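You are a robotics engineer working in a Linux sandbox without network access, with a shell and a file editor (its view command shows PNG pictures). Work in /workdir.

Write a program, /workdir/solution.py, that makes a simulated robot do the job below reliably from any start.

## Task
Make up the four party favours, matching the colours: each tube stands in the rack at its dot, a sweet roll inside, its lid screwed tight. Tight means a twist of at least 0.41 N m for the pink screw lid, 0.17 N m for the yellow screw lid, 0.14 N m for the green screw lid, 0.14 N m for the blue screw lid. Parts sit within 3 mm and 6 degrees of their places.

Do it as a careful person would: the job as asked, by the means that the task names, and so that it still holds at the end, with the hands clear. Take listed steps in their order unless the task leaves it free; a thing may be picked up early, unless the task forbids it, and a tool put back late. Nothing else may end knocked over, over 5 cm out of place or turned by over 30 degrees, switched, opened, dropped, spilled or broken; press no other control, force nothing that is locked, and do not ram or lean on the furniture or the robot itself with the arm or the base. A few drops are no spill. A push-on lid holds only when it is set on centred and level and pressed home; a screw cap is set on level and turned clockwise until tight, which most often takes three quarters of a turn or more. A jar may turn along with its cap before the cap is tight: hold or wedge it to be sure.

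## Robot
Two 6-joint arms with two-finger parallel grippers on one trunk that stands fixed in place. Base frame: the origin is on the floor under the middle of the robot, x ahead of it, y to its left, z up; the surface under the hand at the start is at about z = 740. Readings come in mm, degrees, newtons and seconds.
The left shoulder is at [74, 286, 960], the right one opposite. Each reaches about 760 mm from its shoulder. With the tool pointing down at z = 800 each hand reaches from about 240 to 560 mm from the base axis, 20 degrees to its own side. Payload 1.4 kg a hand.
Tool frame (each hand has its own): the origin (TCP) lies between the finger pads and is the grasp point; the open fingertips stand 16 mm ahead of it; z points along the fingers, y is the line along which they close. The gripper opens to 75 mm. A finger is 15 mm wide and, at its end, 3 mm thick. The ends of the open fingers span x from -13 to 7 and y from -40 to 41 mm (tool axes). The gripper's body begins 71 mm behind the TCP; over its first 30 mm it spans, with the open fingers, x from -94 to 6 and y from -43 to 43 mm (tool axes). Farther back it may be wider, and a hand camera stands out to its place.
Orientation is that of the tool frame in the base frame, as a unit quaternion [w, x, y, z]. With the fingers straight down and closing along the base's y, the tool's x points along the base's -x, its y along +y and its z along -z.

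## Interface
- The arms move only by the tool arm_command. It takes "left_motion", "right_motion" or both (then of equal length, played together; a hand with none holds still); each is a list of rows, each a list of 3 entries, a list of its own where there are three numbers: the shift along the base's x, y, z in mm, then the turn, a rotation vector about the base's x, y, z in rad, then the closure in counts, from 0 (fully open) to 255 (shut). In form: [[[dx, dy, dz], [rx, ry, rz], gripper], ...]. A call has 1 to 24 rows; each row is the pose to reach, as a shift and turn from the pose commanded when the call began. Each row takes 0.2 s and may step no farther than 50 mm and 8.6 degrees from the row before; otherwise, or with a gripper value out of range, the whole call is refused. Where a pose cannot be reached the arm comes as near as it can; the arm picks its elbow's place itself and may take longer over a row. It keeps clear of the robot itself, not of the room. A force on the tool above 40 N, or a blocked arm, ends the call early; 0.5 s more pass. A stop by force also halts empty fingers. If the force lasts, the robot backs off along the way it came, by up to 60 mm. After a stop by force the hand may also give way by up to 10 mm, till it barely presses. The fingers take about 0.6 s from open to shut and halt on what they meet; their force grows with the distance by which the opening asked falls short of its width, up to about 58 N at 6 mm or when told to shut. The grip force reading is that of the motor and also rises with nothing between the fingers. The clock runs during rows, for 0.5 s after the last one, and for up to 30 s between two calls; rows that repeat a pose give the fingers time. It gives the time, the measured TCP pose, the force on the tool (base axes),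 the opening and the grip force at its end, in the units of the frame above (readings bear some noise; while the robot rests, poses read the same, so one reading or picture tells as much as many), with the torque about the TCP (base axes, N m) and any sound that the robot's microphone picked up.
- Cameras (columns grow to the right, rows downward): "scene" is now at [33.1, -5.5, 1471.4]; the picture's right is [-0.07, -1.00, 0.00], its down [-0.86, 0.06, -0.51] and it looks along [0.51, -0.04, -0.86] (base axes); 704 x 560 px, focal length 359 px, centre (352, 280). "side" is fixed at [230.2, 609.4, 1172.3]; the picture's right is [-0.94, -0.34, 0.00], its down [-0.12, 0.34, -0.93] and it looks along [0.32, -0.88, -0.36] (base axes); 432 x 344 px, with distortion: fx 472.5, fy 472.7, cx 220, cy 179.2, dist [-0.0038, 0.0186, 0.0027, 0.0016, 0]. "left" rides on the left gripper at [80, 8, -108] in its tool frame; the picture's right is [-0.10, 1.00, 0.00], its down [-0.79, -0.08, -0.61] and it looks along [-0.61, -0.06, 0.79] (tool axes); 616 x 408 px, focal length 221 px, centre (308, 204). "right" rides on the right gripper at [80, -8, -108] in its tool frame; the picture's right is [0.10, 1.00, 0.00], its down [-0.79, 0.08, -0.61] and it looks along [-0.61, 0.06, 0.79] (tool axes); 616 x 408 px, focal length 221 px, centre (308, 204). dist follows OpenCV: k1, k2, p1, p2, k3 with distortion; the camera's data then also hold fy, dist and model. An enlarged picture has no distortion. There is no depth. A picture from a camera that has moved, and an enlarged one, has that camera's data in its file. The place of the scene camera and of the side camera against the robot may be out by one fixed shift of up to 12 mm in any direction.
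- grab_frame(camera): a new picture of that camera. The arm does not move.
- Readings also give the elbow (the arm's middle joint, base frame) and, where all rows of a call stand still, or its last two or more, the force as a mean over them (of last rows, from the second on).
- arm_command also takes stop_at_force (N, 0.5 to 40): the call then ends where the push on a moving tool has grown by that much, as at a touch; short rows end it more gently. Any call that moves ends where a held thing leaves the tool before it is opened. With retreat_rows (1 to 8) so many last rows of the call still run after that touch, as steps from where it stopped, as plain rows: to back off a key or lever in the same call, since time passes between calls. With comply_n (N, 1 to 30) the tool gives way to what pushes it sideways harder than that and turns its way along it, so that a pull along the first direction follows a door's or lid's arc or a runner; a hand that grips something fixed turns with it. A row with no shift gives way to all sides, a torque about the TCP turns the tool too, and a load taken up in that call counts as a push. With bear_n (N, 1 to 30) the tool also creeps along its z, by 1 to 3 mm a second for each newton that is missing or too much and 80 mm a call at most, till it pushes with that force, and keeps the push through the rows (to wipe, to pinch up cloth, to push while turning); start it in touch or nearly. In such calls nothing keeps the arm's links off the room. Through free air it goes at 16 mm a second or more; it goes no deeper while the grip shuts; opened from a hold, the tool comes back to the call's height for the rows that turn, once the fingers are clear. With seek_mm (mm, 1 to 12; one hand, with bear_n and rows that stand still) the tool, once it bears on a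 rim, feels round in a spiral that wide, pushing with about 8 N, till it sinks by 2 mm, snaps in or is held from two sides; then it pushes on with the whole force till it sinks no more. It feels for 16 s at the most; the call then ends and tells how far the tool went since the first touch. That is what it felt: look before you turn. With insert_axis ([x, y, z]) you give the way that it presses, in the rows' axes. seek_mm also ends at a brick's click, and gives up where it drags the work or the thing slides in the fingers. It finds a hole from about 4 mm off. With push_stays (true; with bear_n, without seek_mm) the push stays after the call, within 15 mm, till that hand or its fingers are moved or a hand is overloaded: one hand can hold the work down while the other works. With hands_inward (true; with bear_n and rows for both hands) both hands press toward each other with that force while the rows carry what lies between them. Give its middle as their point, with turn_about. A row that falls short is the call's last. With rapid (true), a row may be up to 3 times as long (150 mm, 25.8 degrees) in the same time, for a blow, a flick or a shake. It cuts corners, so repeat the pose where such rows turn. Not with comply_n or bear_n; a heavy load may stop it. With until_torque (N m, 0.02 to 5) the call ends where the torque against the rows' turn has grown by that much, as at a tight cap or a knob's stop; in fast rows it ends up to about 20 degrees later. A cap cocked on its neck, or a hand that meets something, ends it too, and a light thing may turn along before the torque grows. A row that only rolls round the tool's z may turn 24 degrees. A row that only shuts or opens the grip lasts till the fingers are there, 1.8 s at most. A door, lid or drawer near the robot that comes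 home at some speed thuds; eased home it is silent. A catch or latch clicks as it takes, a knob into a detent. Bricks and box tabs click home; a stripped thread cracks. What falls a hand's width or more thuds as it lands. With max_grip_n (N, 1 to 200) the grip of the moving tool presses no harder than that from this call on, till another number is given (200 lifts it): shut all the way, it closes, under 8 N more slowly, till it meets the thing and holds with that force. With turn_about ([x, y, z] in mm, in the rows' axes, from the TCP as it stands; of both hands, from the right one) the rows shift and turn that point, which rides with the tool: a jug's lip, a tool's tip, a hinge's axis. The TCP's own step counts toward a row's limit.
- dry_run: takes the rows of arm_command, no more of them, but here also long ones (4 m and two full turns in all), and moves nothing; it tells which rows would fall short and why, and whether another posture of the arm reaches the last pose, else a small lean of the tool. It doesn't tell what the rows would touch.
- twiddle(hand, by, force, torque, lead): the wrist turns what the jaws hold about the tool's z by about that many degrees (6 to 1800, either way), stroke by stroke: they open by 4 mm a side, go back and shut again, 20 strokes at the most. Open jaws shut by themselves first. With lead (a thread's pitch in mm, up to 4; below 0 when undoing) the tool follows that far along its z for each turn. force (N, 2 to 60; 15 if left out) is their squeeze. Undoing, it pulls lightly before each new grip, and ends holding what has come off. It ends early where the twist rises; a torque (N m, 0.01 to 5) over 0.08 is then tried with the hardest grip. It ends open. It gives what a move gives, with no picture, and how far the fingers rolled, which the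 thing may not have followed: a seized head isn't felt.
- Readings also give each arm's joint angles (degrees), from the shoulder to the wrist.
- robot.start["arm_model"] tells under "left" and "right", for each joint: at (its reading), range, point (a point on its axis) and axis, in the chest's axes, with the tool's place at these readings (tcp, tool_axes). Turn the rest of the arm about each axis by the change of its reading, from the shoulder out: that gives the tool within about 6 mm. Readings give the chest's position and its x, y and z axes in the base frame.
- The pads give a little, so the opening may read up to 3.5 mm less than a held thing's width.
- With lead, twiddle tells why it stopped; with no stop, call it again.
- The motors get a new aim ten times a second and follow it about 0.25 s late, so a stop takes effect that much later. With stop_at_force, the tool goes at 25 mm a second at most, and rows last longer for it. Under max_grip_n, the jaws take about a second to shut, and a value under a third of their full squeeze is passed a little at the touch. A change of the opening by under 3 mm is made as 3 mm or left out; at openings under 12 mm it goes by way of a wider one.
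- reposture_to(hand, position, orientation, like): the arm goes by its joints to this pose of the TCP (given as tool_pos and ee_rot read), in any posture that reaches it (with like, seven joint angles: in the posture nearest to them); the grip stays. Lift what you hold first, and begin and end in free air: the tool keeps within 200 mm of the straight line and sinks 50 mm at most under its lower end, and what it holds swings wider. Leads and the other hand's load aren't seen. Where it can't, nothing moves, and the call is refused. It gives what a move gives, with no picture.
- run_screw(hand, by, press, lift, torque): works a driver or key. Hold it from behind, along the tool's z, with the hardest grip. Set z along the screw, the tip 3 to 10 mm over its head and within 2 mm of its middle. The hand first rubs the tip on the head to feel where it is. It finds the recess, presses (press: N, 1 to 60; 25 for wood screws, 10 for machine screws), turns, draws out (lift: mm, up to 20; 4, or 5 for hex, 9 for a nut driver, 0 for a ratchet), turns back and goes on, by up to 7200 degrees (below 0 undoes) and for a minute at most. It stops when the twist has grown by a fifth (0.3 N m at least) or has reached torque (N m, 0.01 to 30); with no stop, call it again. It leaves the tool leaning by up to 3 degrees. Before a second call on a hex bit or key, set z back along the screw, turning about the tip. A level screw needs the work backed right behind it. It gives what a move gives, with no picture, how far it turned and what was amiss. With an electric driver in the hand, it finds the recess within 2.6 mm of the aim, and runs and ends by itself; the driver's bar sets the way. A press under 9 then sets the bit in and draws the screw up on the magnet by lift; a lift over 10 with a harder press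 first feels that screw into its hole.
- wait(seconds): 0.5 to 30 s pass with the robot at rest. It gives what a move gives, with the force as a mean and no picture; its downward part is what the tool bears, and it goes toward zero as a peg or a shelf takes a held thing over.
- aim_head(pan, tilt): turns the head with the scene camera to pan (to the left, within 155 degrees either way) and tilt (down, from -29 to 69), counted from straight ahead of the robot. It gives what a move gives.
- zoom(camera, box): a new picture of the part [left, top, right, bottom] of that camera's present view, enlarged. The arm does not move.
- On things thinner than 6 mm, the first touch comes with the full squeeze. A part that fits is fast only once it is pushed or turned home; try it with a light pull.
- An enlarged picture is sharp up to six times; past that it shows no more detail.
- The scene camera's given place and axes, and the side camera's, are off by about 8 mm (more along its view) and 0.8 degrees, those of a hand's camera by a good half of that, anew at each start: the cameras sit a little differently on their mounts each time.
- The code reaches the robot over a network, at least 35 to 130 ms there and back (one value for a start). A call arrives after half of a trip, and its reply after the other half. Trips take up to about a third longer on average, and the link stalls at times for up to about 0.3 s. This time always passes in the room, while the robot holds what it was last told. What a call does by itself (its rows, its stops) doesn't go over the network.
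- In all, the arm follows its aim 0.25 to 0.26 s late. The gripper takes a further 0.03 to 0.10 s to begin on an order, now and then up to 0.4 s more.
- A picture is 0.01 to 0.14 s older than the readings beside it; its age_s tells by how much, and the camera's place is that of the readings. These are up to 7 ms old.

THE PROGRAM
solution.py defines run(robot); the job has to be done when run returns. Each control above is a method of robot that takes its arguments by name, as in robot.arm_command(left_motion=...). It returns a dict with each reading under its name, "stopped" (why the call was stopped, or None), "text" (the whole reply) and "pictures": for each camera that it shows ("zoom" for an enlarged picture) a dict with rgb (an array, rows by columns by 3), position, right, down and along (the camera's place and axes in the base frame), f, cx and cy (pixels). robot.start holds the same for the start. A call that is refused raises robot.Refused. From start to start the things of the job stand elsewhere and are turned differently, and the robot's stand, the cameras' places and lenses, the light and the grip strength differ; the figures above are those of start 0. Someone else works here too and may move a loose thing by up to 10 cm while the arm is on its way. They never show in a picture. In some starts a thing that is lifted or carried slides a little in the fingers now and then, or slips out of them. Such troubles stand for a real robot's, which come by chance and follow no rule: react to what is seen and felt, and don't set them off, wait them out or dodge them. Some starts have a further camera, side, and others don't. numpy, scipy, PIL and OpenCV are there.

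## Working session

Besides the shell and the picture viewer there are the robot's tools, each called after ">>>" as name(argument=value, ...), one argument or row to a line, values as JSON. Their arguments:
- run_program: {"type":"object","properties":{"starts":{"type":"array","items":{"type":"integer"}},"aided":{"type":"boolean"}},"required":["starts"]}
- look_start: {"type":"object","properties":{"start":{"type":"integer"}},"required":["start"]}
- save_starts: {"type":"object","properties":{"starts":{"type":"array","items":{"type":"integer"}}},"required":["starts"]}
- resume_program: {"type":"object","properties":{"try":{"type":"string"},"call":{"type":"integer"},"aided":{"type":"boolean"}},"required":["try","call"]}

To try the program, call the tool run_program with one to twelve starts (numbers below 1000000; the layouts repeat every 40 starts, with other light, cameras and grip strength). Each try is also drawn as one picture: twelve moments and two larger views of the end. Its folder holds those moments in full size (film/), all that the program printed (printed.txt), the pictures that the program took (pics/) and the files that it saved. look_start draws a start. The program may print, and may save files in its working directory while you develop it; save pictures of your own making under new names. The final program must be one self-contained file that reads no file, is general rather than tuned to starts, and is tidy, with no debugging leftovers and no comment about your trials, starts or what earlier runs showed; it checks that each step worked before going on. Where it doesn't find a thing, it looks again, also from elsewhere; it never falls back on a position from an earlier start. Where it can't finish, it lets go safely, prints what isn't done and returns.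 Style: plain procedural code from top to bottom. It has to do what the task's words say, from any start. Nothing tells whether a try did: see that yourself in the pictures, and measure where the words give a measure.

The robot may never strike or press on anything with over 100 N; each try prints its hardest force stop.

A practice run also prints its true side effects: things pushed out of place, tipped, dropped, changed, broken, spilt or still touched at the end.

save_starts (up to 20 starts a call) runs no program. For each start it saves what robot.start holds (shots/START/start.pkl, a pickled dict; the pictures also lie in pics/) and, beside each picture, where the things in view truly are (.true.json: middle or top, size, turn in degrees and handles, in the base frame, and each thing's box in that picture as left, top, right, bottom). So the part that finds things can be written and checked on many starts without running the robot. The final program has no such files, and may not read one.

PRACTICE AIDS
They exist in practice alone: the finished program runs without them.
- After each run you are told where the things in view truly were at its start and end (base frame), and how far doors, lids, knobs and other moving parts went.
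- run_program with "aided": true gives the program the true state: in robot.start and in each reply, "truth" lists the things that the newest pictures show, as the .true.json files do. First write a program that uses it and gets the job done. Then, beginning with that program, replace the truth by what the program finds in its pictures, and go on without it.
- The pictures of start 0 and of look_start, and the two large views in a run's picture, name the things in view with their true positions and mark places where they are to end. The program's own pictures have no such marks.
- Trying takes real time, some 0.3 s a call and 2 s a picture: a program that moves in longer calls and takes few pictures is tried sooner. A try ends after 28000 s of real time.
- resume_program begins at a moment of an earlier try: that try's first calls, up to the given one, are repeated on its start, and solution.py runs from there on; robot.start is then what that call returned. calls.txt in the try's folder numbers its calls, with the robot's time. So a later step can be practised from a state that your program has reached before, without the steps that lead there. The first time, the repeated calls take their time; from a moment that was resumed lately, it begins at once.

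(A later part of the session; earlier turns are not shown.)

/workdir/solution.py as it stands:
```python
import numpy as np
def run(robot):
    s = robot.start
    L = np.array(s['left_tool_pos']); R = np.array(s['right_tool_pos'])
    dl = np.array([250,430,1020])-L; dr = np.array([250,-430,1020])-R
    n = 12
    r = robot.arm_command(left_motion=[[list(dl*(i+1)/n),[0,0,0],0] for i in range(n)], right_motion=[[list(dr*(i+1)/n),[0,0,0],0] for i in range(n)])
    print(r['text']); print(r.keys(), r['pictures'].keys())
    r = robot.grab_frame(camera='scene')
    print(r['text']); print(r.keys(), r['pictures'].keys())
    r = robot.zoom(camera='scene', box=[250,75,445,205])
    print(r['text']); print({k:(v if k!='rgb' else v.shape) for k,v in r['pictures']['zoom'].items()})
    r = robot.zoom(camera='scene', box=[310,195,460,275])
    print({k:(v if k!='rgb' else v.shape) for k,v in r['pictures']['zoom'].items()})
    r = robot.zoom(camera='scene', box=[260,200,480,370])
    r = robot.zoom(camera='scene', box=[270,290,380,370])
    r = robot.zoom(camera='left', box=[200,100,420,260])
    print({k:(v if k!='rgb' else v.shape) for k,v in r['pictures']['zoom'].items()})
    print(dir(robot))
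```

View /workdir/dev/m.png

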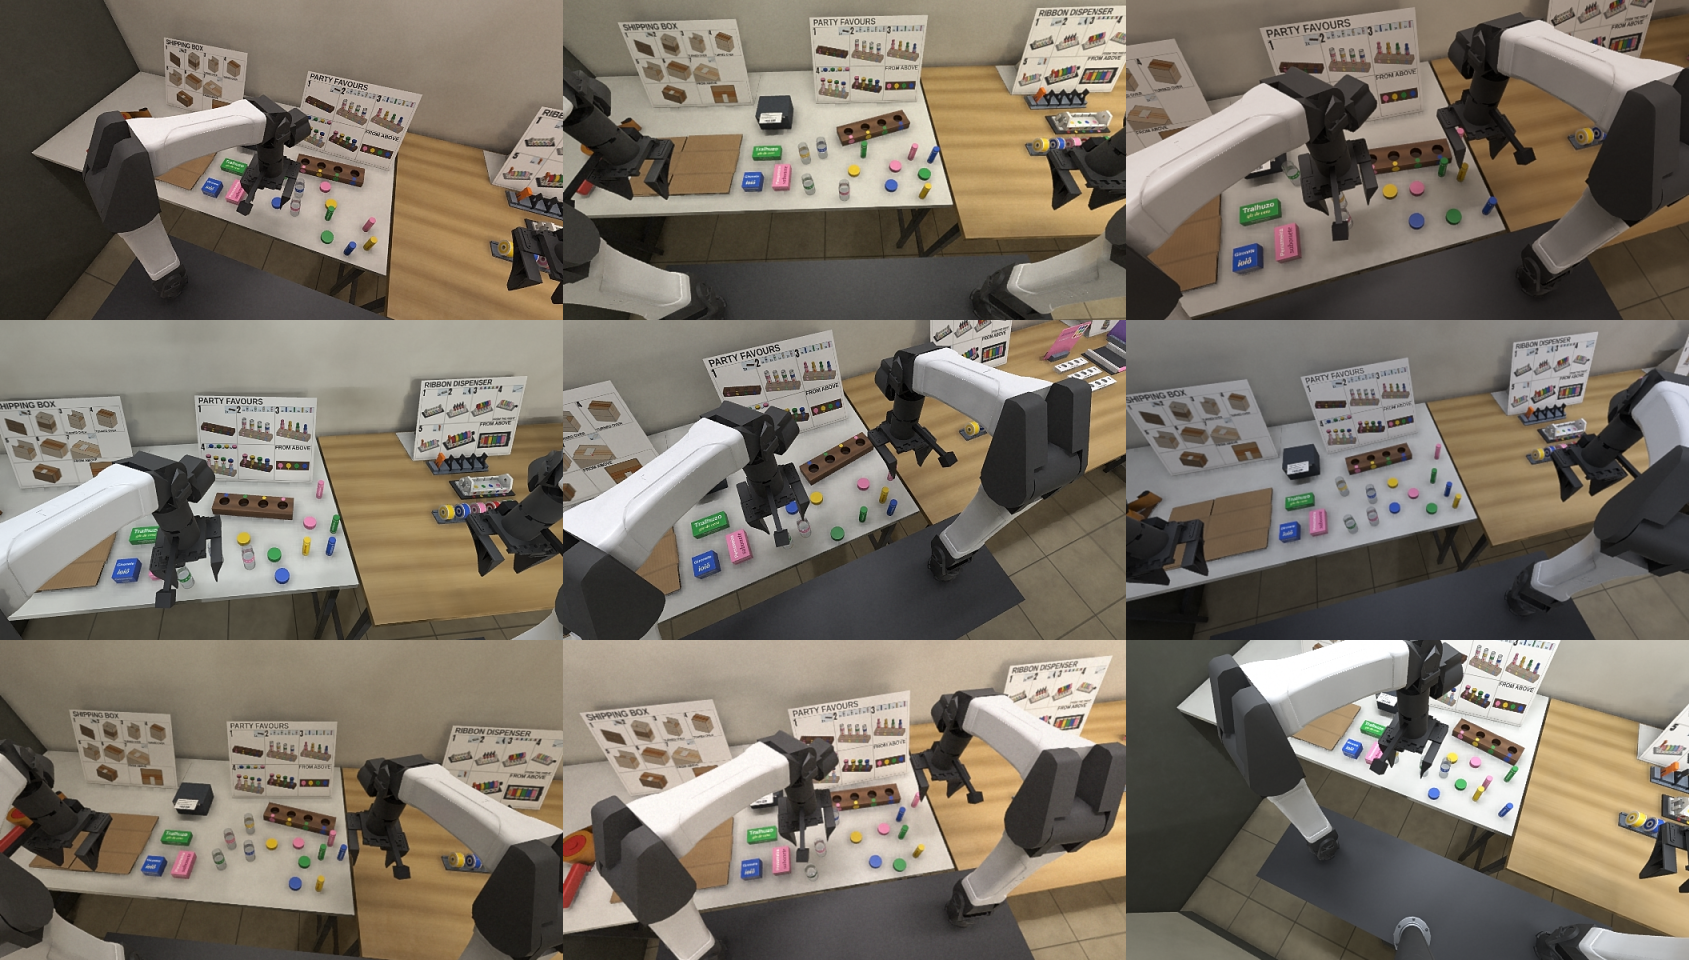

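```bash
cd /workdir; ls -R runs/004_start0; cat runs/004_start0/calls.txt | cut -c1-300; head -30 runs/004_start0/printed.txt
```

```text
runs/004_start0:
calls.txt
film
film.png
pics
printed.txt
solution.py

runs/004_start0/film:
00_0s.png
01_0s.png
02_0s.png
03_3s.png
04_3s.png
05_3s.png
06_3s.png
07_3s.png
08_3s.png
09_3s.png
10_3s.png
11_3s.png

runs/004_start0/pics:
000_left.json
000_left.png
000_right.json
000_right.png
000_scene.json
000_scene.png
000_side.json
000_side.png
002_scene.json
002_scene.png
003_zoom.json
003_zoom.png
004_zoom.json
004_zoom.png
005_zoom.json
005_zoom.png
006_zoom.json
006_zoom.png
007_zoom.json
007_zoom.png
1 3.0 s arm_command
2 3.0 s grab_frame
3 3.1 s zoom
4 3.1 s zoom
5 3.2 s zoom
6 3.2 s zoom
7 3.3 s zoom
clock: 3.0
left_tool_pos: [249.6, 430.9, 1020.4]
left_ee_rot: [-0.001, 0.0, 1.0, 0.002]
left_wrist_force: [-2.7, -1.3, -1.0]
left_wrist_torque: [0.04, -0.01, 0.06]
left_finger_gap: 75.1
left_grasp_force: 0.0
left_joint angles: [-29.1, -0.4, 0.0, 95.8, 84.6, 90.2, -29.1]
left_elbow: [76.1, 309.1, 1223.8]
right_tool_pos: [249.7, -429.6, 1020.2]
right_ee_rot: [-0.002, 0.001, 1.0, -0.003]
right_wrist_force: [1.0, -0.4, 1.3]
right_wrist_torque: [0.02, 0.02, 0.06]
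right_finger_gap: 75.1
right_grasp_force: 0.0
right_joint angles: [-28.8, -0.5, 0.0, 96.0, 84.5, 90.4, -28.7]
right_elbow: [75.0, -308.0, 1224.1]
left joints allow a turn about the tool's z of: [90.0, -160.0]
right joints allow a turn about the tool's z of: [160.0, -90.0]
chest position: [0.0, 0.1, 960.1]
chest axes: [[1.0, 0.0, 0.0], [0.0, 1.0, 0.0], [0.0, 0.0, 1.0]]
head pan, tilt: [-3.9, 59.0]
dict_keys(['stopped', 'text', 'clock', 'left_tool_pos', 'left_ee_rot', 'left_wrist_force', 'left_wrist_torque', 'left_finger_gap', 'left_grasp_force', 'left_joint angles', 'left_elbow', 'right_tool_pos', 'right_ee_rot', 'right_wrist_force', 'right_wrist_torque', 'right_finger_gap', 'right_grasp_force', 'right_joint angles', 'right_elbow', "left joints allow a turn about the tool's z of", "right joints allow a turn about the tool's z of", 'chest position', 'chest axes', 'head pan, tilt', 'pictures']) dict_keys([])
taken
dict_keys(['stopped', 'text', 'taken', 'pictures']) dict_keys(['scene'])
3.61 times; it has an f, cx and cy of its own
{'position': array([  33.1,   -5.5, 1471.4]), 'right': array([-0.0686, -0.9976,  0.    ]), 'down': array([-0.8556,  0.0589, -0.5143]), 'along': array([ 0.5131, -0.0353, -0.8576]), 'f': 1297.2, 'cx': 368.2, 'cy': 785.4, 'age_s': 0.05, 'rgb': (560, 704, 3)}
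{'position': array([  33.1,   -5.5, 1471.4]), 'right': array([-0.0686, -0.9976,  0.    ]), 'down': array([-0.8556,  0.0589, -0.5143]), 'along': array([ 0.5131, -0.0353, -0.8576]), 'f': 1686.3, 'cx': 197.1, 'cy': 491.2, 'age_s': 0.043, 'rgb': (560, 704, 3)}
{'position': array([ 170.2,  438.7, 1129. ]), 'right': array([0.0968, 0.9954, 0.0026]), 'down': array([ 0.7878, -0.0782,  0.611 ]), 'along': array([ 0.6083, -0.0571, -0.7917]), 'f': 563.1, 'cx': 302.9, 'cy': 265.2, 'age_s': 0.039, 'rgb': (408, 616, 3)}
['Refused', '__class__', '__delattr__', '__dict__', '__dir__', '__doc__', '__eq__', '__firstlineno__', '__format__', '__ge__', '__getattr__', '__getattribute__', '__getstate__', '__gt__', '__hash__', '__init__', '__init_subclass__', '__le__', '__lt__', '__module__', '__ne__', '__new__', '__reduce__', '__reduce_ex__', '__repr__', '__setattr__', '__sizeof__', '__static_attributes__', '__str__', '__subclasshook__', '__weakref__', '_answer', '_n', 'start']
```

View /workdir/runs/004_start0/pics/003_zoom.png

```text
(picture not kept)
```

View /workdir/runs/004_start0/pics/004_zoom.png

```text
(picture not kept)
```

View /workdir/runs/004_start0/pics/005_zoom.png

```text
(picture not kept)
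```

View /workdir/runs/004_start0/pics/006_zoom.png

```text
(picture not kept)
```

View /workdir/runs/004_start0/film.png

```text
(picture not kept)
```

```bash
cd /workdir; cat > dev/kin.py <<'E'
import pickle, numpy as np
from scipy.spatial.transform import Rotation as Rot
s=pickle.load(open('/workdir/shots/0/start.pkl','rb'))
for h in ('left','right'):
    m=s['arm_model'][h]
    at=np.array(m['at']); P=np.array(m['point']); A=np.array(m['axis'])
    def fk(q):
        R=np.eye(3); t=np.zeros(3); pts=[]; axs=[]
        for i in range(7):
            if i==2: continue
            pts.append(R@P[i]+t); axs.append(R@A[i])
            Ri=Rot.from_rotvec(A[i]/np.linalg.norm(A[i])*np.radians(q[i]-at[i])).as_matrix()
            t=t+R@(P[i]-Ri@P[i]); R=R@Ri
        return R@np.array(m['tcp'])+t, R@np.array(m['tool_axes']).T, np.array(pts), np.array(axs)
    p,R,pts,axs=fk([0,0,0,90,0,90,0])
    np.set_printoptions(precision=3,suppress=True)
    print(h,p);print(R);print(pts);print(axs)
E
python3 dev/kin.py
```

```text
left [565.345 300.023 280.062]
[[ 0.  0.  1.]
 [-0.  1. -0.]
 [-1. -0. -0.]]
[[ 60.    300.    -40.9  ]
 [ 80.012 299.996   0.   ]
 [ 79.985 299.975 264.018]
 [324.997 300.003 324.035]
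 [399.028 299.997 363.532]
 [434.298 299.96  324.024]]
[[ 0.  0. -1.]
 [ 0.  1.  0.]
 [ 0.  1.  0.]
 [ 0.  1.  0.]
 [ 0. -0.  1.]
 [-1.  0.  0.]]
right [ 565.422 -300.07   279.918]
[[-0.  0.  1.]
 [-0.  1. -0.]
 [-1. -0. -0.]]
[[  60.    -300.     -40.9  ]
 [  80.047 -299.997    0.   ]
 [  80.053 -299.951  264.009]
 [ 325.075 -300.001  323.988]
 [ 399.082 -299.982  363.413]
 [ 434.377 -299.992  323.897]]
[[ 0.  0.  1.]
 [ 0.  1.  0.]
 [ 0.  1.  0.]
 [ 0.  1.  0.]
 [-0.  0. -1.]
 [ 1. -0. -0.]]
```

```bash
cd /workdir; cat > dev/base.py <<'E'
import math, pickle
import cv2
import numpy as np
from scipy.optimize import least_squares
from scipy.spatial.transform import Rotation as Rot

SIDE = {'left': 1, 'right': -1}
LOW = np.array([-148, -88, 2, -88, 2, -118.0])
HIGH = np.array([173, 118, 175, 88, 178, 118.0])
UP = np.array([0, 0, 1.0])

def rot(axis, deg):
    a = np.asarray(axis, float)
    return Rot.from_rotvec(a / np.linalg.norm(a) * math.radians(deg)).as_matrix()

DOWN = np.diag([-1.0, 1, -1])
def attitude(yaw, tilt):
    """Tool axes: heading `yaw`, fingers leaning forward from straight down by `tilt`."""
    return rot(UP, yaw) @ rot([0, 1, 0], -tilt) @ DOWN

def fk(hand, q):
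    s = SIDE[hand]
    Y = [0, 1, 0]
    R1 = rot(UP, -s * q[0]); R2 = R1 @ rot(Y, q[1]); R3 = R2 @ rot(Y, q[2] - 90); R4 = R3 @ rot(Y, q[3])
    R6 = R4 @ rot(UP, s * (q[4] - 90)) @ rot([1, 0, 0], -s * q[5]) @ rot(Y, 90)
    sh = np.array([60, 300.0 * s, 960]) + R1 @ [20, 0, 0]
    el = sh + R2 @ [0, 0, 264]; w4 = el + R3 @ [245, 0, 60]; w5 = w4 + R4 @ [74, 0, 0]
    return w5 + R6 @ [44, 0, 166.4], R6, (sh, el, w4, w5)

def ik(hand, p, R):
    s = SIDE[hand]
    w = np.asarray(p, float) - R @ [44, 0, 166.4] - [60, 300.0 * s, 960]
    az = math.degrees(math.atan2(w[1], w[0]))
    M = rot(UP, -az) @ R @ rot([0, 1, 0], -90)
    pitch = math.atan2(-M[2, 0], M[0, 0])
    swing = math.asin(np.clip(M[1, 0], -1, 1))
    roll = math.atan2(-M[1, 2], M[1, 1])
    r = math.hypot(w[0], w[1]) - 20 - 74 * math.cos(pitch)
    h = w[2] + 74 * math.sin(pitch)
    d = math.hypot(r, h); a, b = 264.0, math.hypot(245, 60)
    if not 100 < d < a + b:
        return None
    q2 = 90 - math.degrees(math.atan2(h, r) + math.acos((a * a + d * d - b * b) / (2 * a * d)))
    q3 = 180 - math.degrees(math.acos((a * a + b * b - d * d) / (2 * a * b))) + math.degrees(math.atan2(60, 245))
    q4 = math.degrees(pitch) - q2 - q3 + 90
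    return np.array([-s * az, q2, q3, q4, 90 + s * math.degrees(swing), -s * math.degrees(roll)])

def pose_of(r, hand):
    w, x, y, z = r[hand + '_ee_rot']
    return np.array(r[hand + '_tool_pos'], float), Rot.from_quat([x, y, z, w]).as_matrix()

def joints_of(r, hand):
    return np.delete(np.array(r[hand + '_joint angles'], float), 2)
E
cat > dev/exp_lib.py <<'E'

S = {}
LOG = []
def note(r, tag=''):
    if 'left_tool_pos' in r: S['r'] = r
    LOG.append((tag, {k: v for k, v in r.items()}))
    return r
def show(r, hand, tag=''):
    p, R = pose_of(r, hand)
    print(tag, 't', r['clock'], hand, p, 'z', np.round(R[:, 2], 3), 'q', joints_of(r, hand), 'F', r[hand + '_wrist_force'], 'T', r[hand + '_wrist_torque'], 'gap', r[hand + '_finger_gap'], r[hand + '_grasp_force'], 'stop', r['stopped'], [ (k,v) for k,v in r.items() if k not in S['keys'] and k not in ('truth',)])
GRIP = {'left': 0, 'right': 0}
def move(hand, p, R=None, grip=None, step=25, turn=6, hold=1, tag='', **kw):
    if grip is not None: GRIP[hand] = grip
    for k in range(6):
        p0, R0 = pose_of(S['r'], hand)
        if R is None: R = R0
        d = np.array(p, float) - p0; v = Rot.from_matrix(R @ R0.T).as_rotvec()
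        n = max(1, int(math.ceil(max(np.linalg.norm(d) / step, np.degrees(np.linalg.norm(v)) / turn))))
        m = min(n, 24 - hold)
        rows = [[list(d * (i + 1) / n), list(v * (i + 1) / n), GRIP[hand]] for i in range(m)]
        rows += [rows[-1]] * (hold if m == n else 0)
        r = note(S['robot'].arm_command(**{hand + '_motion': rows}, **kw), tag)
        if m == n or r['stopped']: break
    show(r, hand, tag)
    return r
def rel(hand, d=(0, 0, 0), v=(0, 0, 0), n=1, hold=1, grip=None, tag='', **kw):
    if grip is not None: GRIP[hand] = grip
    rows = [[list(np.array(d, float) * (i + 1) / n), list(np.radians(v) * (i + 1) / n), GRIP[hand]] for i in range(n)]
    r = note(S['robot'].arm_command(**{hand + '_motion': rows + [rows[-1]] * hold}, **kw), tag)
    show(r, hand, tag)
    return r
def pic(cam, box=None, tag=''):
    r = S['robot'].zoom(camera=cam, box=[float(b) for b in box]) if box is not None else S['robot'].grab_frame(camera=cam)
    r['cam'] = cam; r['readings'] = {k: v for k, v in S['r'].items() if k != 'pictures'}
    note(r, tag)
    return list(r['pictures'].values())[0]
def proj(c, P):
    d = np.asarray(P, float) - c['position']
    return np.stack([c['f'] * (d @ c['right']) / (d @ c['along']) + c['cx'], c['f'] * (d @ c['down']) / (d @ c['along']) + c['cy']], -1)
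def begin(robot):
    S['robot'] = robot; note(robot.start, 'start'); S['keys'] = set(robot.start) | {"left joints allow a turn about the tool's z of", "right joints allow a turn about the tool's z of"}
    np.set_printoptions(precision=2, suppress=True, linewidth=200)
def end():
    pickle.dump(LOG, open('log.pkl', 'wb'))
E
cat > dev/t1.py <<'E'
exec(open('/workdir/dev/base.py').read())
for n in (0,1,5):
    s=pickle.load(open(f'/workdir/shots/{n}/start.pkl','rb'))
    for h in SIDE:
        p,R=pose_of(s,h); q=joints_of(s,h)
        p2,R2,_=fk(h,q); print(np.round(p2-p,1),np.round(np.abs(R2-R).max(),4),np.round(ik(h,p,R)-q,2))
rng=np.random.default_rng(0)
for i in range(4):
    q=np.array([20,30,70,10,90,0])+rng.uniform(-30,30,6)
    for h in SIDE: print(np.abs(ik(h,*fk(h,q)[:2])-q).max())
# reach vs tilt
for z in (750,810,850,900,950):
    out=[]
    for t in (0,10,20,30,40,50,55,60,65,70,80,90):
        ok=[]
        for r in range(100,800,2):
            q=ik('right',[60+r,-300,z],attitude(0,t))
            if q is not None and (q>LOW).all() and (q<HIGH).all() and q[2]>25: ok.append(r)
        out.append(f'{t}:{ok[0]}-{ok[-1]}')
    print(z,' '.join(out))
E
python3 dev/t1.py
cat > dev/e1.py <<'E'
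def run(robot):
    begin(robot)
    move('left', [250, 430, 1020], attitude(0, 0))
    move('right', [352, -48, 950], attitude(40, 0), tag='r1')
    pic('right', tag='hi')
    move('right', [352, -48, 850], attitude(40, 0), tag='r2')
    pic('right', tag='mid')
    move('right', [352, -48, 790], attitude(40, 0), tag='r3')
    pic('right', tag='low'); pic('right', [208, 130, 408, 262], tag='lowz')
    pic('scene', [270, 230, 430, 360])
    move('right', [352, -48, 900], attitude(40, 0), tag='r4')
    move('right', [440, -25, 870], attitude(40, 0), tag='r5')
    pic('right', tag='tube'); pic('right', [208, 150, 408, 282], tag='tubez')
    move('right', [440, -25, 950], attitude(40, 0), tag='r5')
    move('right', [440, -100, 1000], attitude(40, 0), tag='r5')
    move('left', [400, 120, 1030], attitude(-45, 85), tag='l')
    pic('left', tag='sees right')
    pic('right', tag='sees left')
    pic('scene'); pic('side')
    move('right', [440, -100, 1000], attitude(-45, 0), tag='r5')
    pic('left', tag='sees right')
    pic('scene'); pic('side')
    end()
E
cat dev/base.py dev/exp_lib.py dev/e1.py > solution.py
```

```text
[-0.1 -0.2 -0.2] 0.0008 [-0.04  0.03 -0.06  0.08 -0.03 -0.05]
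[ 0.1 -0.1  0.2] 0.0013 [0.01 0.04 0.02 0.02 0.02 0.04]
[ 0.5 -0.1 -0. ] 0.0023 [ 0.05 -0.05  0.07  0.04  0.01 -0.08]
[ 0.3 -0.   0.1] 0.002 [ 0.04 -0.01  0.03  0.    0.   -0.07]
[-0.1 -0.1 -0.6] 0.0006 [-0.03  0.03 -0.18  0.14 -0.04 -0.01]
[-0.2  0.   0.1] 0.0018 [-0.03  0.06 -0.04  0.01  0.    0.07]
1.0658141036401503e-13
1.0658141036401503e-13
2.1316282072803006e-14
2.1316282072803006e-14
1.4210854715202004e-14
1.4210854715202004e-14
6.394884621840902e-14
6.394884621840902e-14
750 0:100-488 10:114-530 20:156-572 30:202-614 40:242-654 50:274-688 55:286-704 60:326-716 65:372-728 70:420-736 80:508-746 90:582-746
810 0:100-480 10:100-522 20:104-566 30:162-608 40:220-650 50:270-688 55:290-704 60:306-718 65:320-732 70:352-742 80:462-758 90:556-762
850 0:100-472 10:100-514 20:100-556 30:100-600 40:112-644 50:240-682 55:270-700 60:294-716 65:316-732 70:330-744 80:412-762 90:526-768
900 0:100-452 10:100-496 20:100-540 30:100-586 40:100-630 50:136-672 55:158-692 60:180-710 65:278-726 70:310-740 80:346-762 90:466-772
950 0:100-416 10:100-474 20:100-518 30:100-566 40:100-612 50:100-656 55:128-678 60:154-698 65:178-714 70:198-730 80:316-756 90:356-772
```

>>> run_program(
  starts=[0],
  aided=true,
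)

```text
start 0: the program ran to its end; ended at 23 s after 24 calls; force stops 0; side effects: none; picture: runs/005_start0/film.png
truly, at the start (base frame, mm): brown favour rack middle [595.0, -96.0, 757.0], turned 91.0 degrees; pink banded tube middle [327.0, 106.0, 785.0], turned 101.0 degrees; pink sweet roll middle [605.0, -267.0, 778.0], turned 60.0 degrees; yellow banded tube middle [477.0, 143.0, 785.0], turned 129.0 degrees; yellow sweet roll middle [310.0, -232.0, 778.0], turned 10.0 degrees; green banded tube middle [342.0, 38.0, 785.0], turned 70.0 degrees; green sweet roll middle [514.0, -242.0, 778.0], turned 5.0 degrees; blue banded tube middle [459.0, -10.0, 785.0], turned 56.0 degrees; blue sweet roll middle [460.0, -240.0, 778.0], turned 9.0 degrees; pink screw lid middle [478.0, -166.0, 749.0], turned -42.0 degrees; yellow screw lid middle [404.0, -166.0, 749.0], turned -87.0 degrees; green screw lid middle [400.0, -228.0, 749.0], turned 175.0 degrees; blue screw lid middle [352.0, -48.0, 749.0], turned -69.0 degrees; pink soap box middle [358.0, 210.0, 756.0], turned -90.0 degrees; blue yo-yo box middle [343.0, 305.0, 758.0], turned -90.0 degrees; green crayon box middle [463.0, 275.0, 753.0], turned -90.0 degrees
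truly, at the end (base frame, mm): brown favour rack middle [595.0, -96.0, 757.0], turned 91.0 degrees; pink banded tube middle [327.0, 106.0, 785.0], turned 101.0 degrees; pink sweet roll middle [605.0, -267.0, 778.0], turned 60.0 degrees; yellow banded tube middle [477.0, 143.0, 785.0], turned 129.0 degrees; yellow sweet roll middle [310.0, -232.0, 778.0], turned 10.0 degrees; green banded tube middle [342.0, 38.0, 785.0], turned 70.0 degrees; green sweet roll middle [514.0, -242.0, 778.0], turned 5.0 degrees; blue banded tube middle [459.0, -10.0, 785.0], turned 56.0 degrees; blue sweet roll middle [460.0, -240.0, 778.0], turned 9.0 degrees; pink screw lid middle [478.0, -166.0, 749.0], turned -42.0 degrees; yellow screw lid middle [404.0, -166.0, 749.0], turned -87.0 degrees; green screw lid middle [400.0, -228.0, 749.0], turned 175.0 degrees; blue screw lid middle [352.0, -48.0, 749.0], turned -69.0 degrees; pink soap box middle [358.0, 210.0, 756.0], turned -90.0 degrees; address label middle [574.0, 260.0, 815.0], turned -90.0 degrees; green crayon box middle [463.0, 275.0, 753.0], turned -90.0 degrees
truly, parts that move: brown shipping box back bottom flap turns from 90 (shut) to 0 (open) degrees: 0 at the start, 0 to 0 on the way, 0 at the end; brown shipping box right bottom flap turns from 90 (shut) to 0 (open) degrees: -0 at the start, -0 to -0 on the way, -0 at the end
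 t 4.1 left [ 249.1  431.1 1020.5] z [-0.    0.01 -1.  ] q [-29.1  -0.6  96.   84.5  90.4 -29.1] F [1.3, 1.8, 2.3] T [-0.05, 0.0, -0.01] gap 75.1 0.0 stop None []
r1 t 8.6 right [351.5 -47.7 950.9] z [ 0. -0. -1.] q [40.9 36.6 62.8 80.4 90.2  0.9] F [-3.4, -3.4, -1.1] T [0.03, -0.01, 0.01] gap 75.1 0.1 stop None []
r2 t 10.4 right [352.7 -48.1 851.2] z [-0.01 -0.   -1.  ] q [40.5 39.9 80.3 60.1 89.9  0.8] F [-0.2, 0.5, 1.4] T [-0.02, -0.01, 0.02] gap 75.1 0.0 stop None []
r3 t 11.8 right [351.5 -48.  789.2] z [ 0.  0. -1.] q [40.8 44.8 86.8 48.4 90.1  0.7] F [-0.8, 0.3, 1.2] T [0.0, 0.03, 0.01] gap 75.1 0.0 stop None []
r4 t 13.7 right [352.2 -48.3 897.4] z [ 0. -0. -1.] q [40.8 37.2 74.  68.9 90.1  0.5] F [-1.3, -0.7, -0.7] T [0.0, -0.01, 0.0] gap 75.1 0.0 stop None []
r5 t 15.3 right [439.9 -25.9 873. ] z [ 0.01  0.01 -1.  ] q [36.1 67.  25.2 87.3 89.8 -3.4] F [0.7, 0.1, 1.3] T [-0.04, 0.01, 0.0] gap 75.1 0.1 stop None []
r5 t 16.1 right [439.4 -26.1 871.9] z [ 0.    0.01 -1.  ] q [36.1 67.  25.4 87.2 89.8 -3.7] F [-0.1, -0.8, 0.0] T [-0.03, -0.01, 0.02] gap 75.1 0.0 stop None [('right hand out of reach, approached as far as the arm can', 'row 1 (row 1: joint 4 at its end (1 is at the shoulder); short by 19.0 mm and 0.0 degrees)')]
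r5 t 17.1 right [439.2 -38.  891.2] z [ 0.01  0.01 -1.  ] q [35.  63.5 27.8 88.2 89.8 -4.8] F [2.6, 2.0, 0.5] T [-0.02, -0.03, -0.01] gap 75.1 0.1 stop None [('right hand out of reach, approached as far as the arm can', 'row 2 (row 2: joint 4 at its end (1 is at the shoulder); short by 25.0 mm and 0.0 degrees)')]
l t 21.0 left [ 401.1  119.3 1029.9] z [ 0.7  -0.71 -0.08] q [ 16.2 -17.9 149.1 -35.7  61.1  -2.7] F [-0.6, 1.0, 0.6] T [-0.01, -0.02, -0.02] gap 75.1 0.1 stop None []
r5 t 22.6 right [436.7 -51.5 911.9] z [ 0.01  0.01 -1.  ] q [32.5 58.5 32.6 88.  89.9  9.3] F [3.7, 2.2, 1.6] T [0.03, -0.02, 0.02] gap 75.1 0.1 stop None [('right hand out of reach, approached as far as the arm can', 'row 4 (row 4: joint 4 at its end (1 is at the shoulder); short by 9.0 mm and 6.0 degrees)')]
```

```bash
cd /workdir; cat > dev/mont.py <<'E'
import sys, cv2, numpy as np
# usage: mont.py cols scale files...
cols=int(sys.argv[1]); sc=float(sys.argv[2]); ims=[]
for f in sys.argv[3:]:
    im=cv2.imread(f); 
    im=cv2.resize(im,None,fx=sc*616/im.shape[1],fy=sc*616/im.shape[1],interpolation=cv2.INTER_AREA)
    cv2.putText(im,f.split('/')[-1][:-4],(3,14),0,0.5,(0,0,255),1); ims.append(im)
rows=[]
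for i in range(0,len(ims),cols):
    r=ims[i:i+cols]; H=max(a.shape[0] for a in r); W=max(a.shape[1] for a in ims)
    r=[np.pad(a,((0,H-a.shape[0]),(0,W-a.shape[1]),(0,0))) for a in r]
    r+= [np.zeros_like(r[0])]*(cols-len(r)); rows.append(np.hstack(r))
cv2.imwrite('/workdir/dev/m.png',np.vstack(rows))
E
cd runs/005_start0; ls pics/*.png | tr '\n' ' '; python3 ../../dev/mont.py 2 1 $(ls pics/0[01]*.png | grep -v 000_ | grep -v scene | head -8)
```

```text
pics/000_left.png pics/000_right.png pics/000_scene.png pics/000_side.png pics/004_right.png pics/006_right.png pics/008_right.png pics/009_zoom.png pics/010_zoom.png pics/014_right.png pics/015_zoom.png pics/020_left.png pics/021_right.png pics/022_scene.png pics/023_side.png pics/025_left.png pics/026_scene.png pics/027_side.png 
```

View /workdir/dev/m.png

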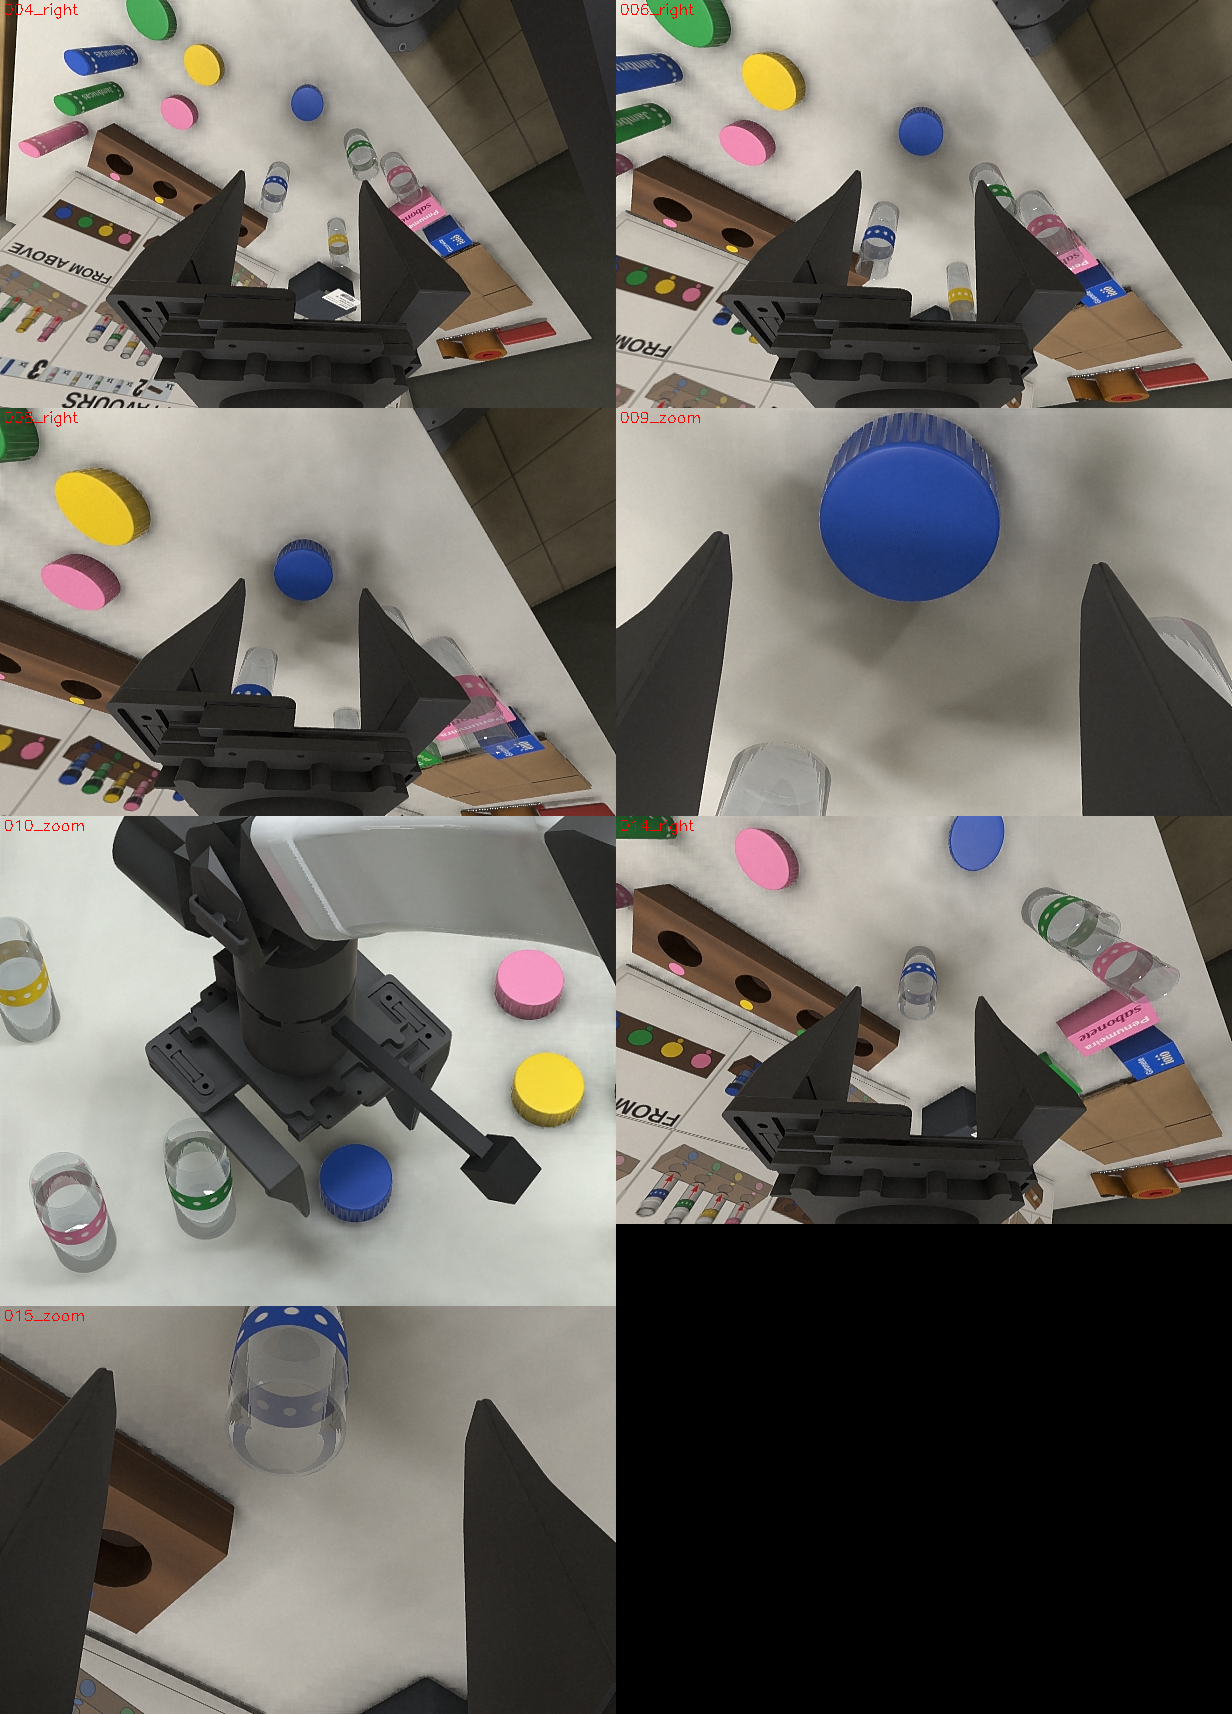

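```bash
cd /workdir/runs/005_start0; python3 ../../dev/mont.py 2 1 pics/020_left.png pics/021_right.png pics/022_scene.png pics/023_side.png
```

```text
(no output)
```

View /workdir/dev/m.png

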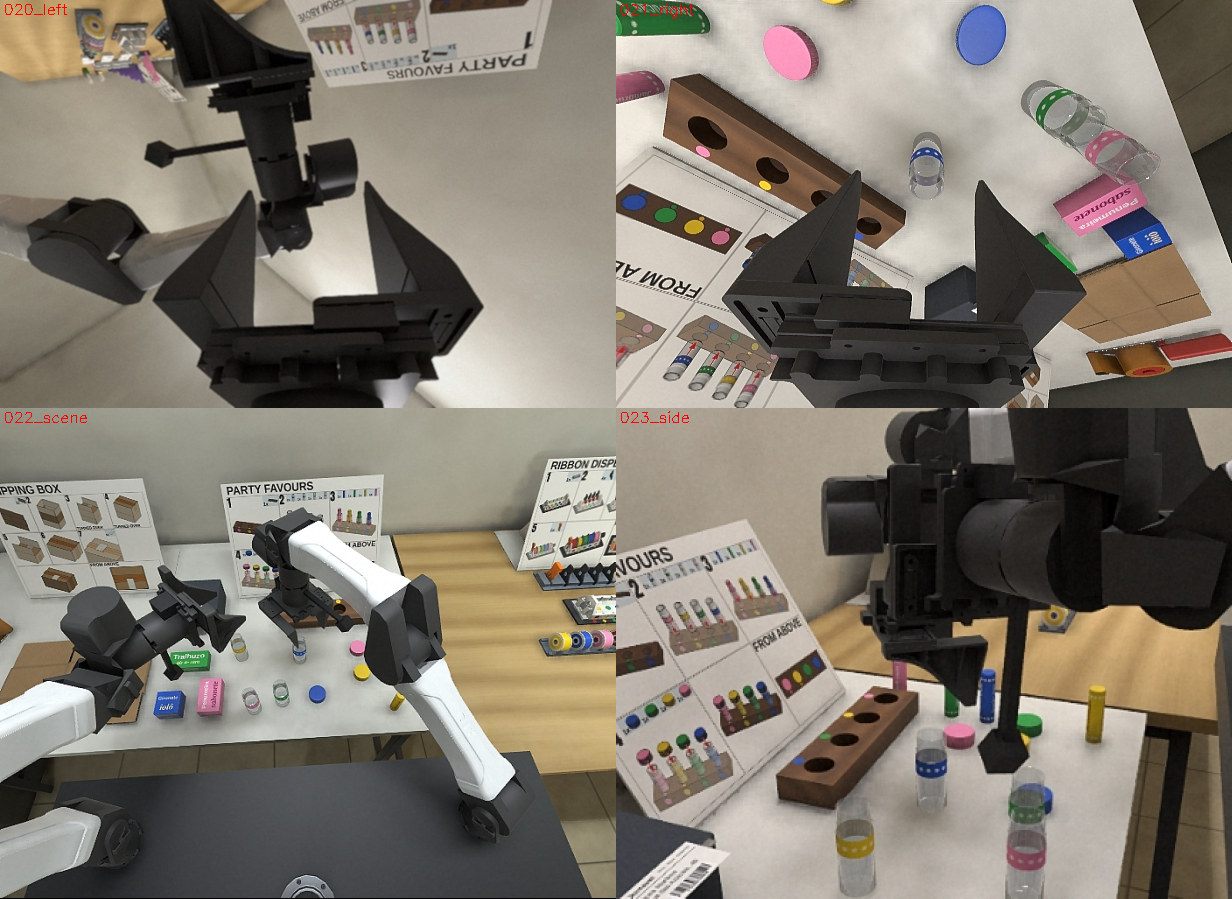

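```bash
cd /workdir; cat > dev/e2.py <<'E'
def zoom_on(cam, P, half, tag=''):
    c = pic(cam, tag=tag + '_full')
    H, W = c['rgb'].shape[:2]
    u = proj(c, P); d = (np.array(P) - c['position']) @ c['along']
    h = half * c['f'] / d; w = h * W / H
    u = np.clip(u, [w, h], [W - w, H - h])
    return pic(cam, [u[0] - w, u[1] - h, u[0] + w, u[1] + h], tag=tag)
def run(robot):
    begin(robot)
    move('left', [250, 430, 1020], attitude(0, 0))
    P = np.array([400, 0, 1000.0])
    ray = P - [33, -5, 1471]; ray /= np.linalg.norm(ray)
    z = np.array([0, 1.0, 0])
    move('right', [330, -250, 1000], attitude(30, 45))
    move('right', P, attitude(80, 80))
    R = np.array([ray, np.cross(z, ray), z]).T
    print(ik('right', P, R))
    move('right', P, R, tag='a')
    zoom_on('scene', P + R @ [-10, 0, -70], 120, 'alongx')
    R = np.array([np.cross(ray, z), ray, z]).T
    if abs(ik('right', P, R)[5]) > 110: R = np.array([np.cross(-ray, z), -ray, z]).T
    print(ik('right', P, R))
    move('right', P, R, tag='b')
    zoom_on('scene', P + R @ [-10, 0, -70], 120, 'alongy')
    move('right', [350, -150, 950], attitude(40, 50))
    # tube from the side
    T = np.array([459, -10, 785.0])
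    R = attitude(45, 45)
    move('right', [400, -70, 900], R)
    move('right', T + [-35, -35, 25], R)
    zoom_on('right', T, 55, 'tubeside')
    move('right', [400, -70, 900], R)
    # from above
    R = attitude(36, -15)
    move('right', [400, -50, 900], attitude(36, 0))
    move('right', [400, -50, 870], attitude(36, 0))
    move('right', [352, -48, 900], attitude(36, 0))
    move('right', [330, -250, 980], attitude(0, 10))
    move('left', [330, 200, 950], attitude(-30, 0))
    T = np.array([327, 106, 830.0])
    R = attitude(-36, 0)
    move('left', T + [0, 0, 170] - R @ [80, 8, -108], R)
    zoom_on('left', T, 35, 'tubetop')
    move('left', [250, 430, 1020], attitude(0, 0))
    move('right', [450, -150, 950], attitude(20, 25))
    move('right', [580, -110, 860], attitude(20, 25))
    zoom_on('right', [595, -96, 774], 90, 'rack')
    end()
E
cat dev/base.py dev/exp_lib.py dev/e2.py > solution.py
```

```text
(no output)
```

>>> run_program(
  starts=[0],
  aided=true,
)

```text
start 0: the program ran to its end; ended at 45 s after 28 calls; force stops 0; side effects: none; picture: runs/006_start0/film.png
truly, at the start (base frame, mm): brown favour rack middle [595.0, -96.0, 757.0], turned 91.0 degrees; pink banded tube middle [327.0, 106.0, 785.0], turned 101.0 degrees; pink sweet roll middle [605.0, -267.0, 778.0], turned 60.0 degrees; yellow banded tube middle [477.0, 143.0, 785.0], turned 129.0 degrees; yellow sweet roll middle [310.0, -232.0, 778.0], turned 10.0 degrees; green banded tube middle [342.0, 38.0, 785.0], turned 70.0 degrees; green sweet roll middle [514.0, -242.0, 778.0], turned 5.0 degrees; blue banded tube middle [459.0, -10.0, 785.0], turned 56.0 degrees; blue sweet roll middle [460.0, -240.0, 778.0], turned 9.0 degrees; pink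 screw lid middle [478.0, -166.0, 749.0], turned -42.0 degrees; yellow screw lid middle [404.0, -166.0, 749.0], turned -87.0 degrees; green screw lid middle [400.0, -228.0, 749.0], turned 175.0 degrees; blue screw lid middle [352.0, -48.0, 749.0], turned -69.0 degrees; pink soap box middle [358.0, 210.0, 756.0], turned -90.0 degrees; blue yo-yo box middle [343.0, 305.0, 758.0], turned -90.0 degrees; green crayon box middle [463.0, 275.0, 753.0], turned -90.0 degrees
truly, at the end (base frame, mm): brown favour rack middle [595.0, -96.0, 757.0], turned 91.0 degrees; pink banded tube middle [327.0, 106.0, 785.0], turned 101.0 degrees; pink sweet roll middle [605.0, -267.0, 778.0], turned 60.0 degrees; yellow banded tube middle [477.0, 143.0, 785.0], turned 129.0 degrees; yellow sweet roll middle [310.0, -232.0, 778.0], turned 10.0 degrees; green banded tube middle [342.0, 38.0, 785.0], turned 70.0 degrees; green sweet roll middle [514.0, -242.0, 778.0], turned 5.0 degrees; blue banded tube middle [459.0, -10.0, 785.0], turned 56.0 degrees; blue sweet roll middle [460.0, -240.0, 778.0], turned 9.0 degrees; pink screw lid middle [478.0, -166.0, 749.0], turned -42.0 degrees; yellow screw lid middle [404.0, -166.0, 749.0], turned -87.0 degrees; green screw lid middle [400.0, -228.0, 749.0], turned 175.0 degrees; blue screw lid middle [352.0, -48.0, 749.0], turned -69.0 degrees; leaflet middle [782.0, -46.0, 873.0], turned -88.0 degrees; brown shipping box back bottom flap middle [347.0, 485.0, 751.0], turned to 0.0 degrees (shut 90.0, open 0.0); brown shipping box right bottom flap middle [351.0, 455.0, 744.0], turned to -0.0 degrees (shut 90.0, open 0.0)
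truly, parts that move: brown shipping box back bottom flap turns from 90 (shut) to 0 (open) degrees: 0 at the start, 0 to 0 on the way, 0 at the end; brown shipping box right bottom flap turns from 90 (shut) to 0 (open) degrees: -0 at the start, -0 to -0 on the way, -0 at the end
23.06  15.25 134.04 -59.29  23.06 -37.03]
a t 12.2 right [ 399.2    0.4 1000.9] z [-0.01  1.    0.  ] q [ 23.1  15.3 133.8 -59.3  22.7 -37.7] F [-2.1, -0.7, 0.3] T [0.03, 0.04, 0.02] gap 75.1 0.1 stop None []
[ 19.62  26.33 119.68 -56.    19.62  53.15]
b t 16.0 right [400.4   0.8 999.7] z [-0.    1.    0.01] q [ 19.7  26.9 119.6 -57.7  19.5  52.9] F [-1.6, -0.2, 0.3] T [-0.05, -0.04, 0.0] gap 75.1 0.1 stop None []
 t 19.3 right [ 349.5 -150.8  950.6] z [ 0.59  0.49 -0.64] q [ 21.9 -19.6 139.1  11.8  76.5 -11.3] F [1.1, 0.2, -1.9] T [0.08, -0.02, 0.0] gap 75.1 0.0 stop None []
 t 21.0 right [401.  -69.4 899.2] z [ 0.5   0.5  -0.71] q [ 31.3   7.3 125.1   3.3  80.4 -10.1] F [-2.2, -2.7, -0.7] T [0.06, -0.05, 0.02] gap 75.1 0.0 stop None []
 t 22.6 right [421.7 -45.6 810.1] z [ 0.49  0.5  -0.71] q [ 32.7  26.  124.8 -14.6  81.1  -8.9] F [-1.2, -1.0, 0.2] T [0.0, -0.01, 0.0] gap 75.1 0.1 stop None []
 t 24.2 right [401.9 -69.7 900.2] z [ 0.5  0.5 -0.7] q [ 31.2   7.3 124.9   3.4  80.5  -9.9] F [-0.9, 0.0, -1.5] T [0.04, -0.01, -0.03] gap 75.1 0.0 stop None []
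 t 26.6 right [399.7 -50.2 900.8] z [ 0.    0.01 -1.  ] q [36.2 46.6 57.2 75.9 89.9  0.2] F [-2.7, -2.6, -0.5] T [0.02, -0.01, 0.0] gap 75.1 0.0 stop None []
 t 27.7 right [400.4 -50.  869.9] z [-0. -0. -1.] q [36.3 48.1 61.6 70.6 90.   0.2] F [1.1, -0.7, 1.4] T [-0.01, 0.04, 0.02] gap 75.1 0.2 stop None []
 t 29.1 right [351.4 -47.9 898. ] z [-0.01 -0.   -1.  ] q [40.4 37.5 73.4 69.5 90.   4.3] F [1.9, 1.1, -1.2] T [0.05, -0.01, -0.03] gap 75.1 0.1 stop None []
 t 31.6 right [ 330.9 -249.8  981.3] z [ 0.18 -0.01 -0.98] q [ 10.1   0.6 102.8  66.3  92.1  10.4] F [0.4, 0.0, 0.5] T [0.01, -0.01, -0.02] gap 75.1 0.0 stop None []
 t 34.5 left [330.9 199.3 949. ] z [ 0.   -0.01 -1.  ] q [21.4 13.3 96.7 69.7 89.5 -8.6] F [-1.9, 1.1, -1.7] T [-0.03, 0.0, 0.01] gap 75.1 0.0 stop None []
 t 36.7 left [387.4  51.9 890.9] z [-0.  0. -1.] q [37.1 44.1 63.8 72.2 90.1  1.2] F [5.6, -3.8, 0.0] T [-0.01, 0.05, -0.01] gap 75.1 0.0 stop None []
 t 40.9 left [ 250.   430.6 1020.8] z [ 0.01  0.   -1.  ] q [-29.2  -0.6  95.8  84.4  90.1 -29. ] F [-1.2, -0.9, -0.7] T [0.01, 0.0, 0.0] gap 75.1 0.0 stop None []
 t 43.1 right [ 448.4 -151.   950.4] z [ 0.39  0.14 -0.91] q [21.  18.8 90.1 46.6 90.3  1. ] F [-1.0, -1.3, -0.6] T [-0.02, 0.03, -0.04] gap 75.1 0.1 stop None []
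 t 45.2 right [ 580.5 -109.2  860.9] z [ 0.4   0.15 -0.9 ] q [20.1 56.3 49.7 48.8 90.  -0.2] F [-2.4, -0.8, -0.2] T [-0.01, 0.01, 0.0] gap 75.1 0.1 stop None []
```

```bash
cd /workdir; cat > dev/v2.py <<'E'
exec(open('/workdir/dev/base.py').read()); exec(open('/workdir/dev/exp_lib.py').read())
L=dict(pickle.load(open('runs/006_start0/log.pkl','rb')))
out=[]
for tag,ax,off in (('alongx',1,[-20,0,0]),('alongy',0,[0,-45,0])):
    r=L[tag]; c=r['pictures']['zoom']; p,R=pose_of(r['readings'],'right'); im=np.clip((c['rgb'][:,:,::-1]/255.)**0.5*255,0,255).astype(np.uint8).copy()
    for z in range(-200,21,20):
        for a in range(-120,121,20):
            v=np.array([0,0,z],float); v[ax]=a
            u=proj(c,p+R@v); cv2.circle(im,tuple(int(x) for x in u),1 if (a or z) else 3,(0,0,255) if a%100 and z%100 else (255,0,0),-1)
    out.append(im)
cv2.imwrite('dev/m.png',np.hstack(out))
cv2.imwrite('dev/m2.png',np.vstack([np.hstack([L[t]['pictures']['zoom']['rgb'][:,:,::-1] for t in ('tubeside','tubetop')]),np.hstack([L['rack']['pictures']['zoom']['rgb'][:,:,::-1],L['tubeside_full']['pictures']['right']['rgb'][:,:,::-1]])]))
print(L['rack']['truth'][0], [t for t in L['rack']['truth'] if 'leaf' in t['name']])
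E
python3 dev/v2.py
```

```text
{'name': 'brown favour rack', 'centre': [595.0, -96.0, 757.0], 'size': [270.0, 72.0, 34.0], 'yaw': 91.0, 'tilt': 0, 'foot_top_z': [740.0, 774.0]} [{'name': 'leaflet', 'centre': [782.0, -46.0, 873.0], 'size': [420.0, 193.0, 265.0], 'yaw': -88.0, 'tilt': 0, 'foot_top_z': [740.0, 1005.0]}]
```

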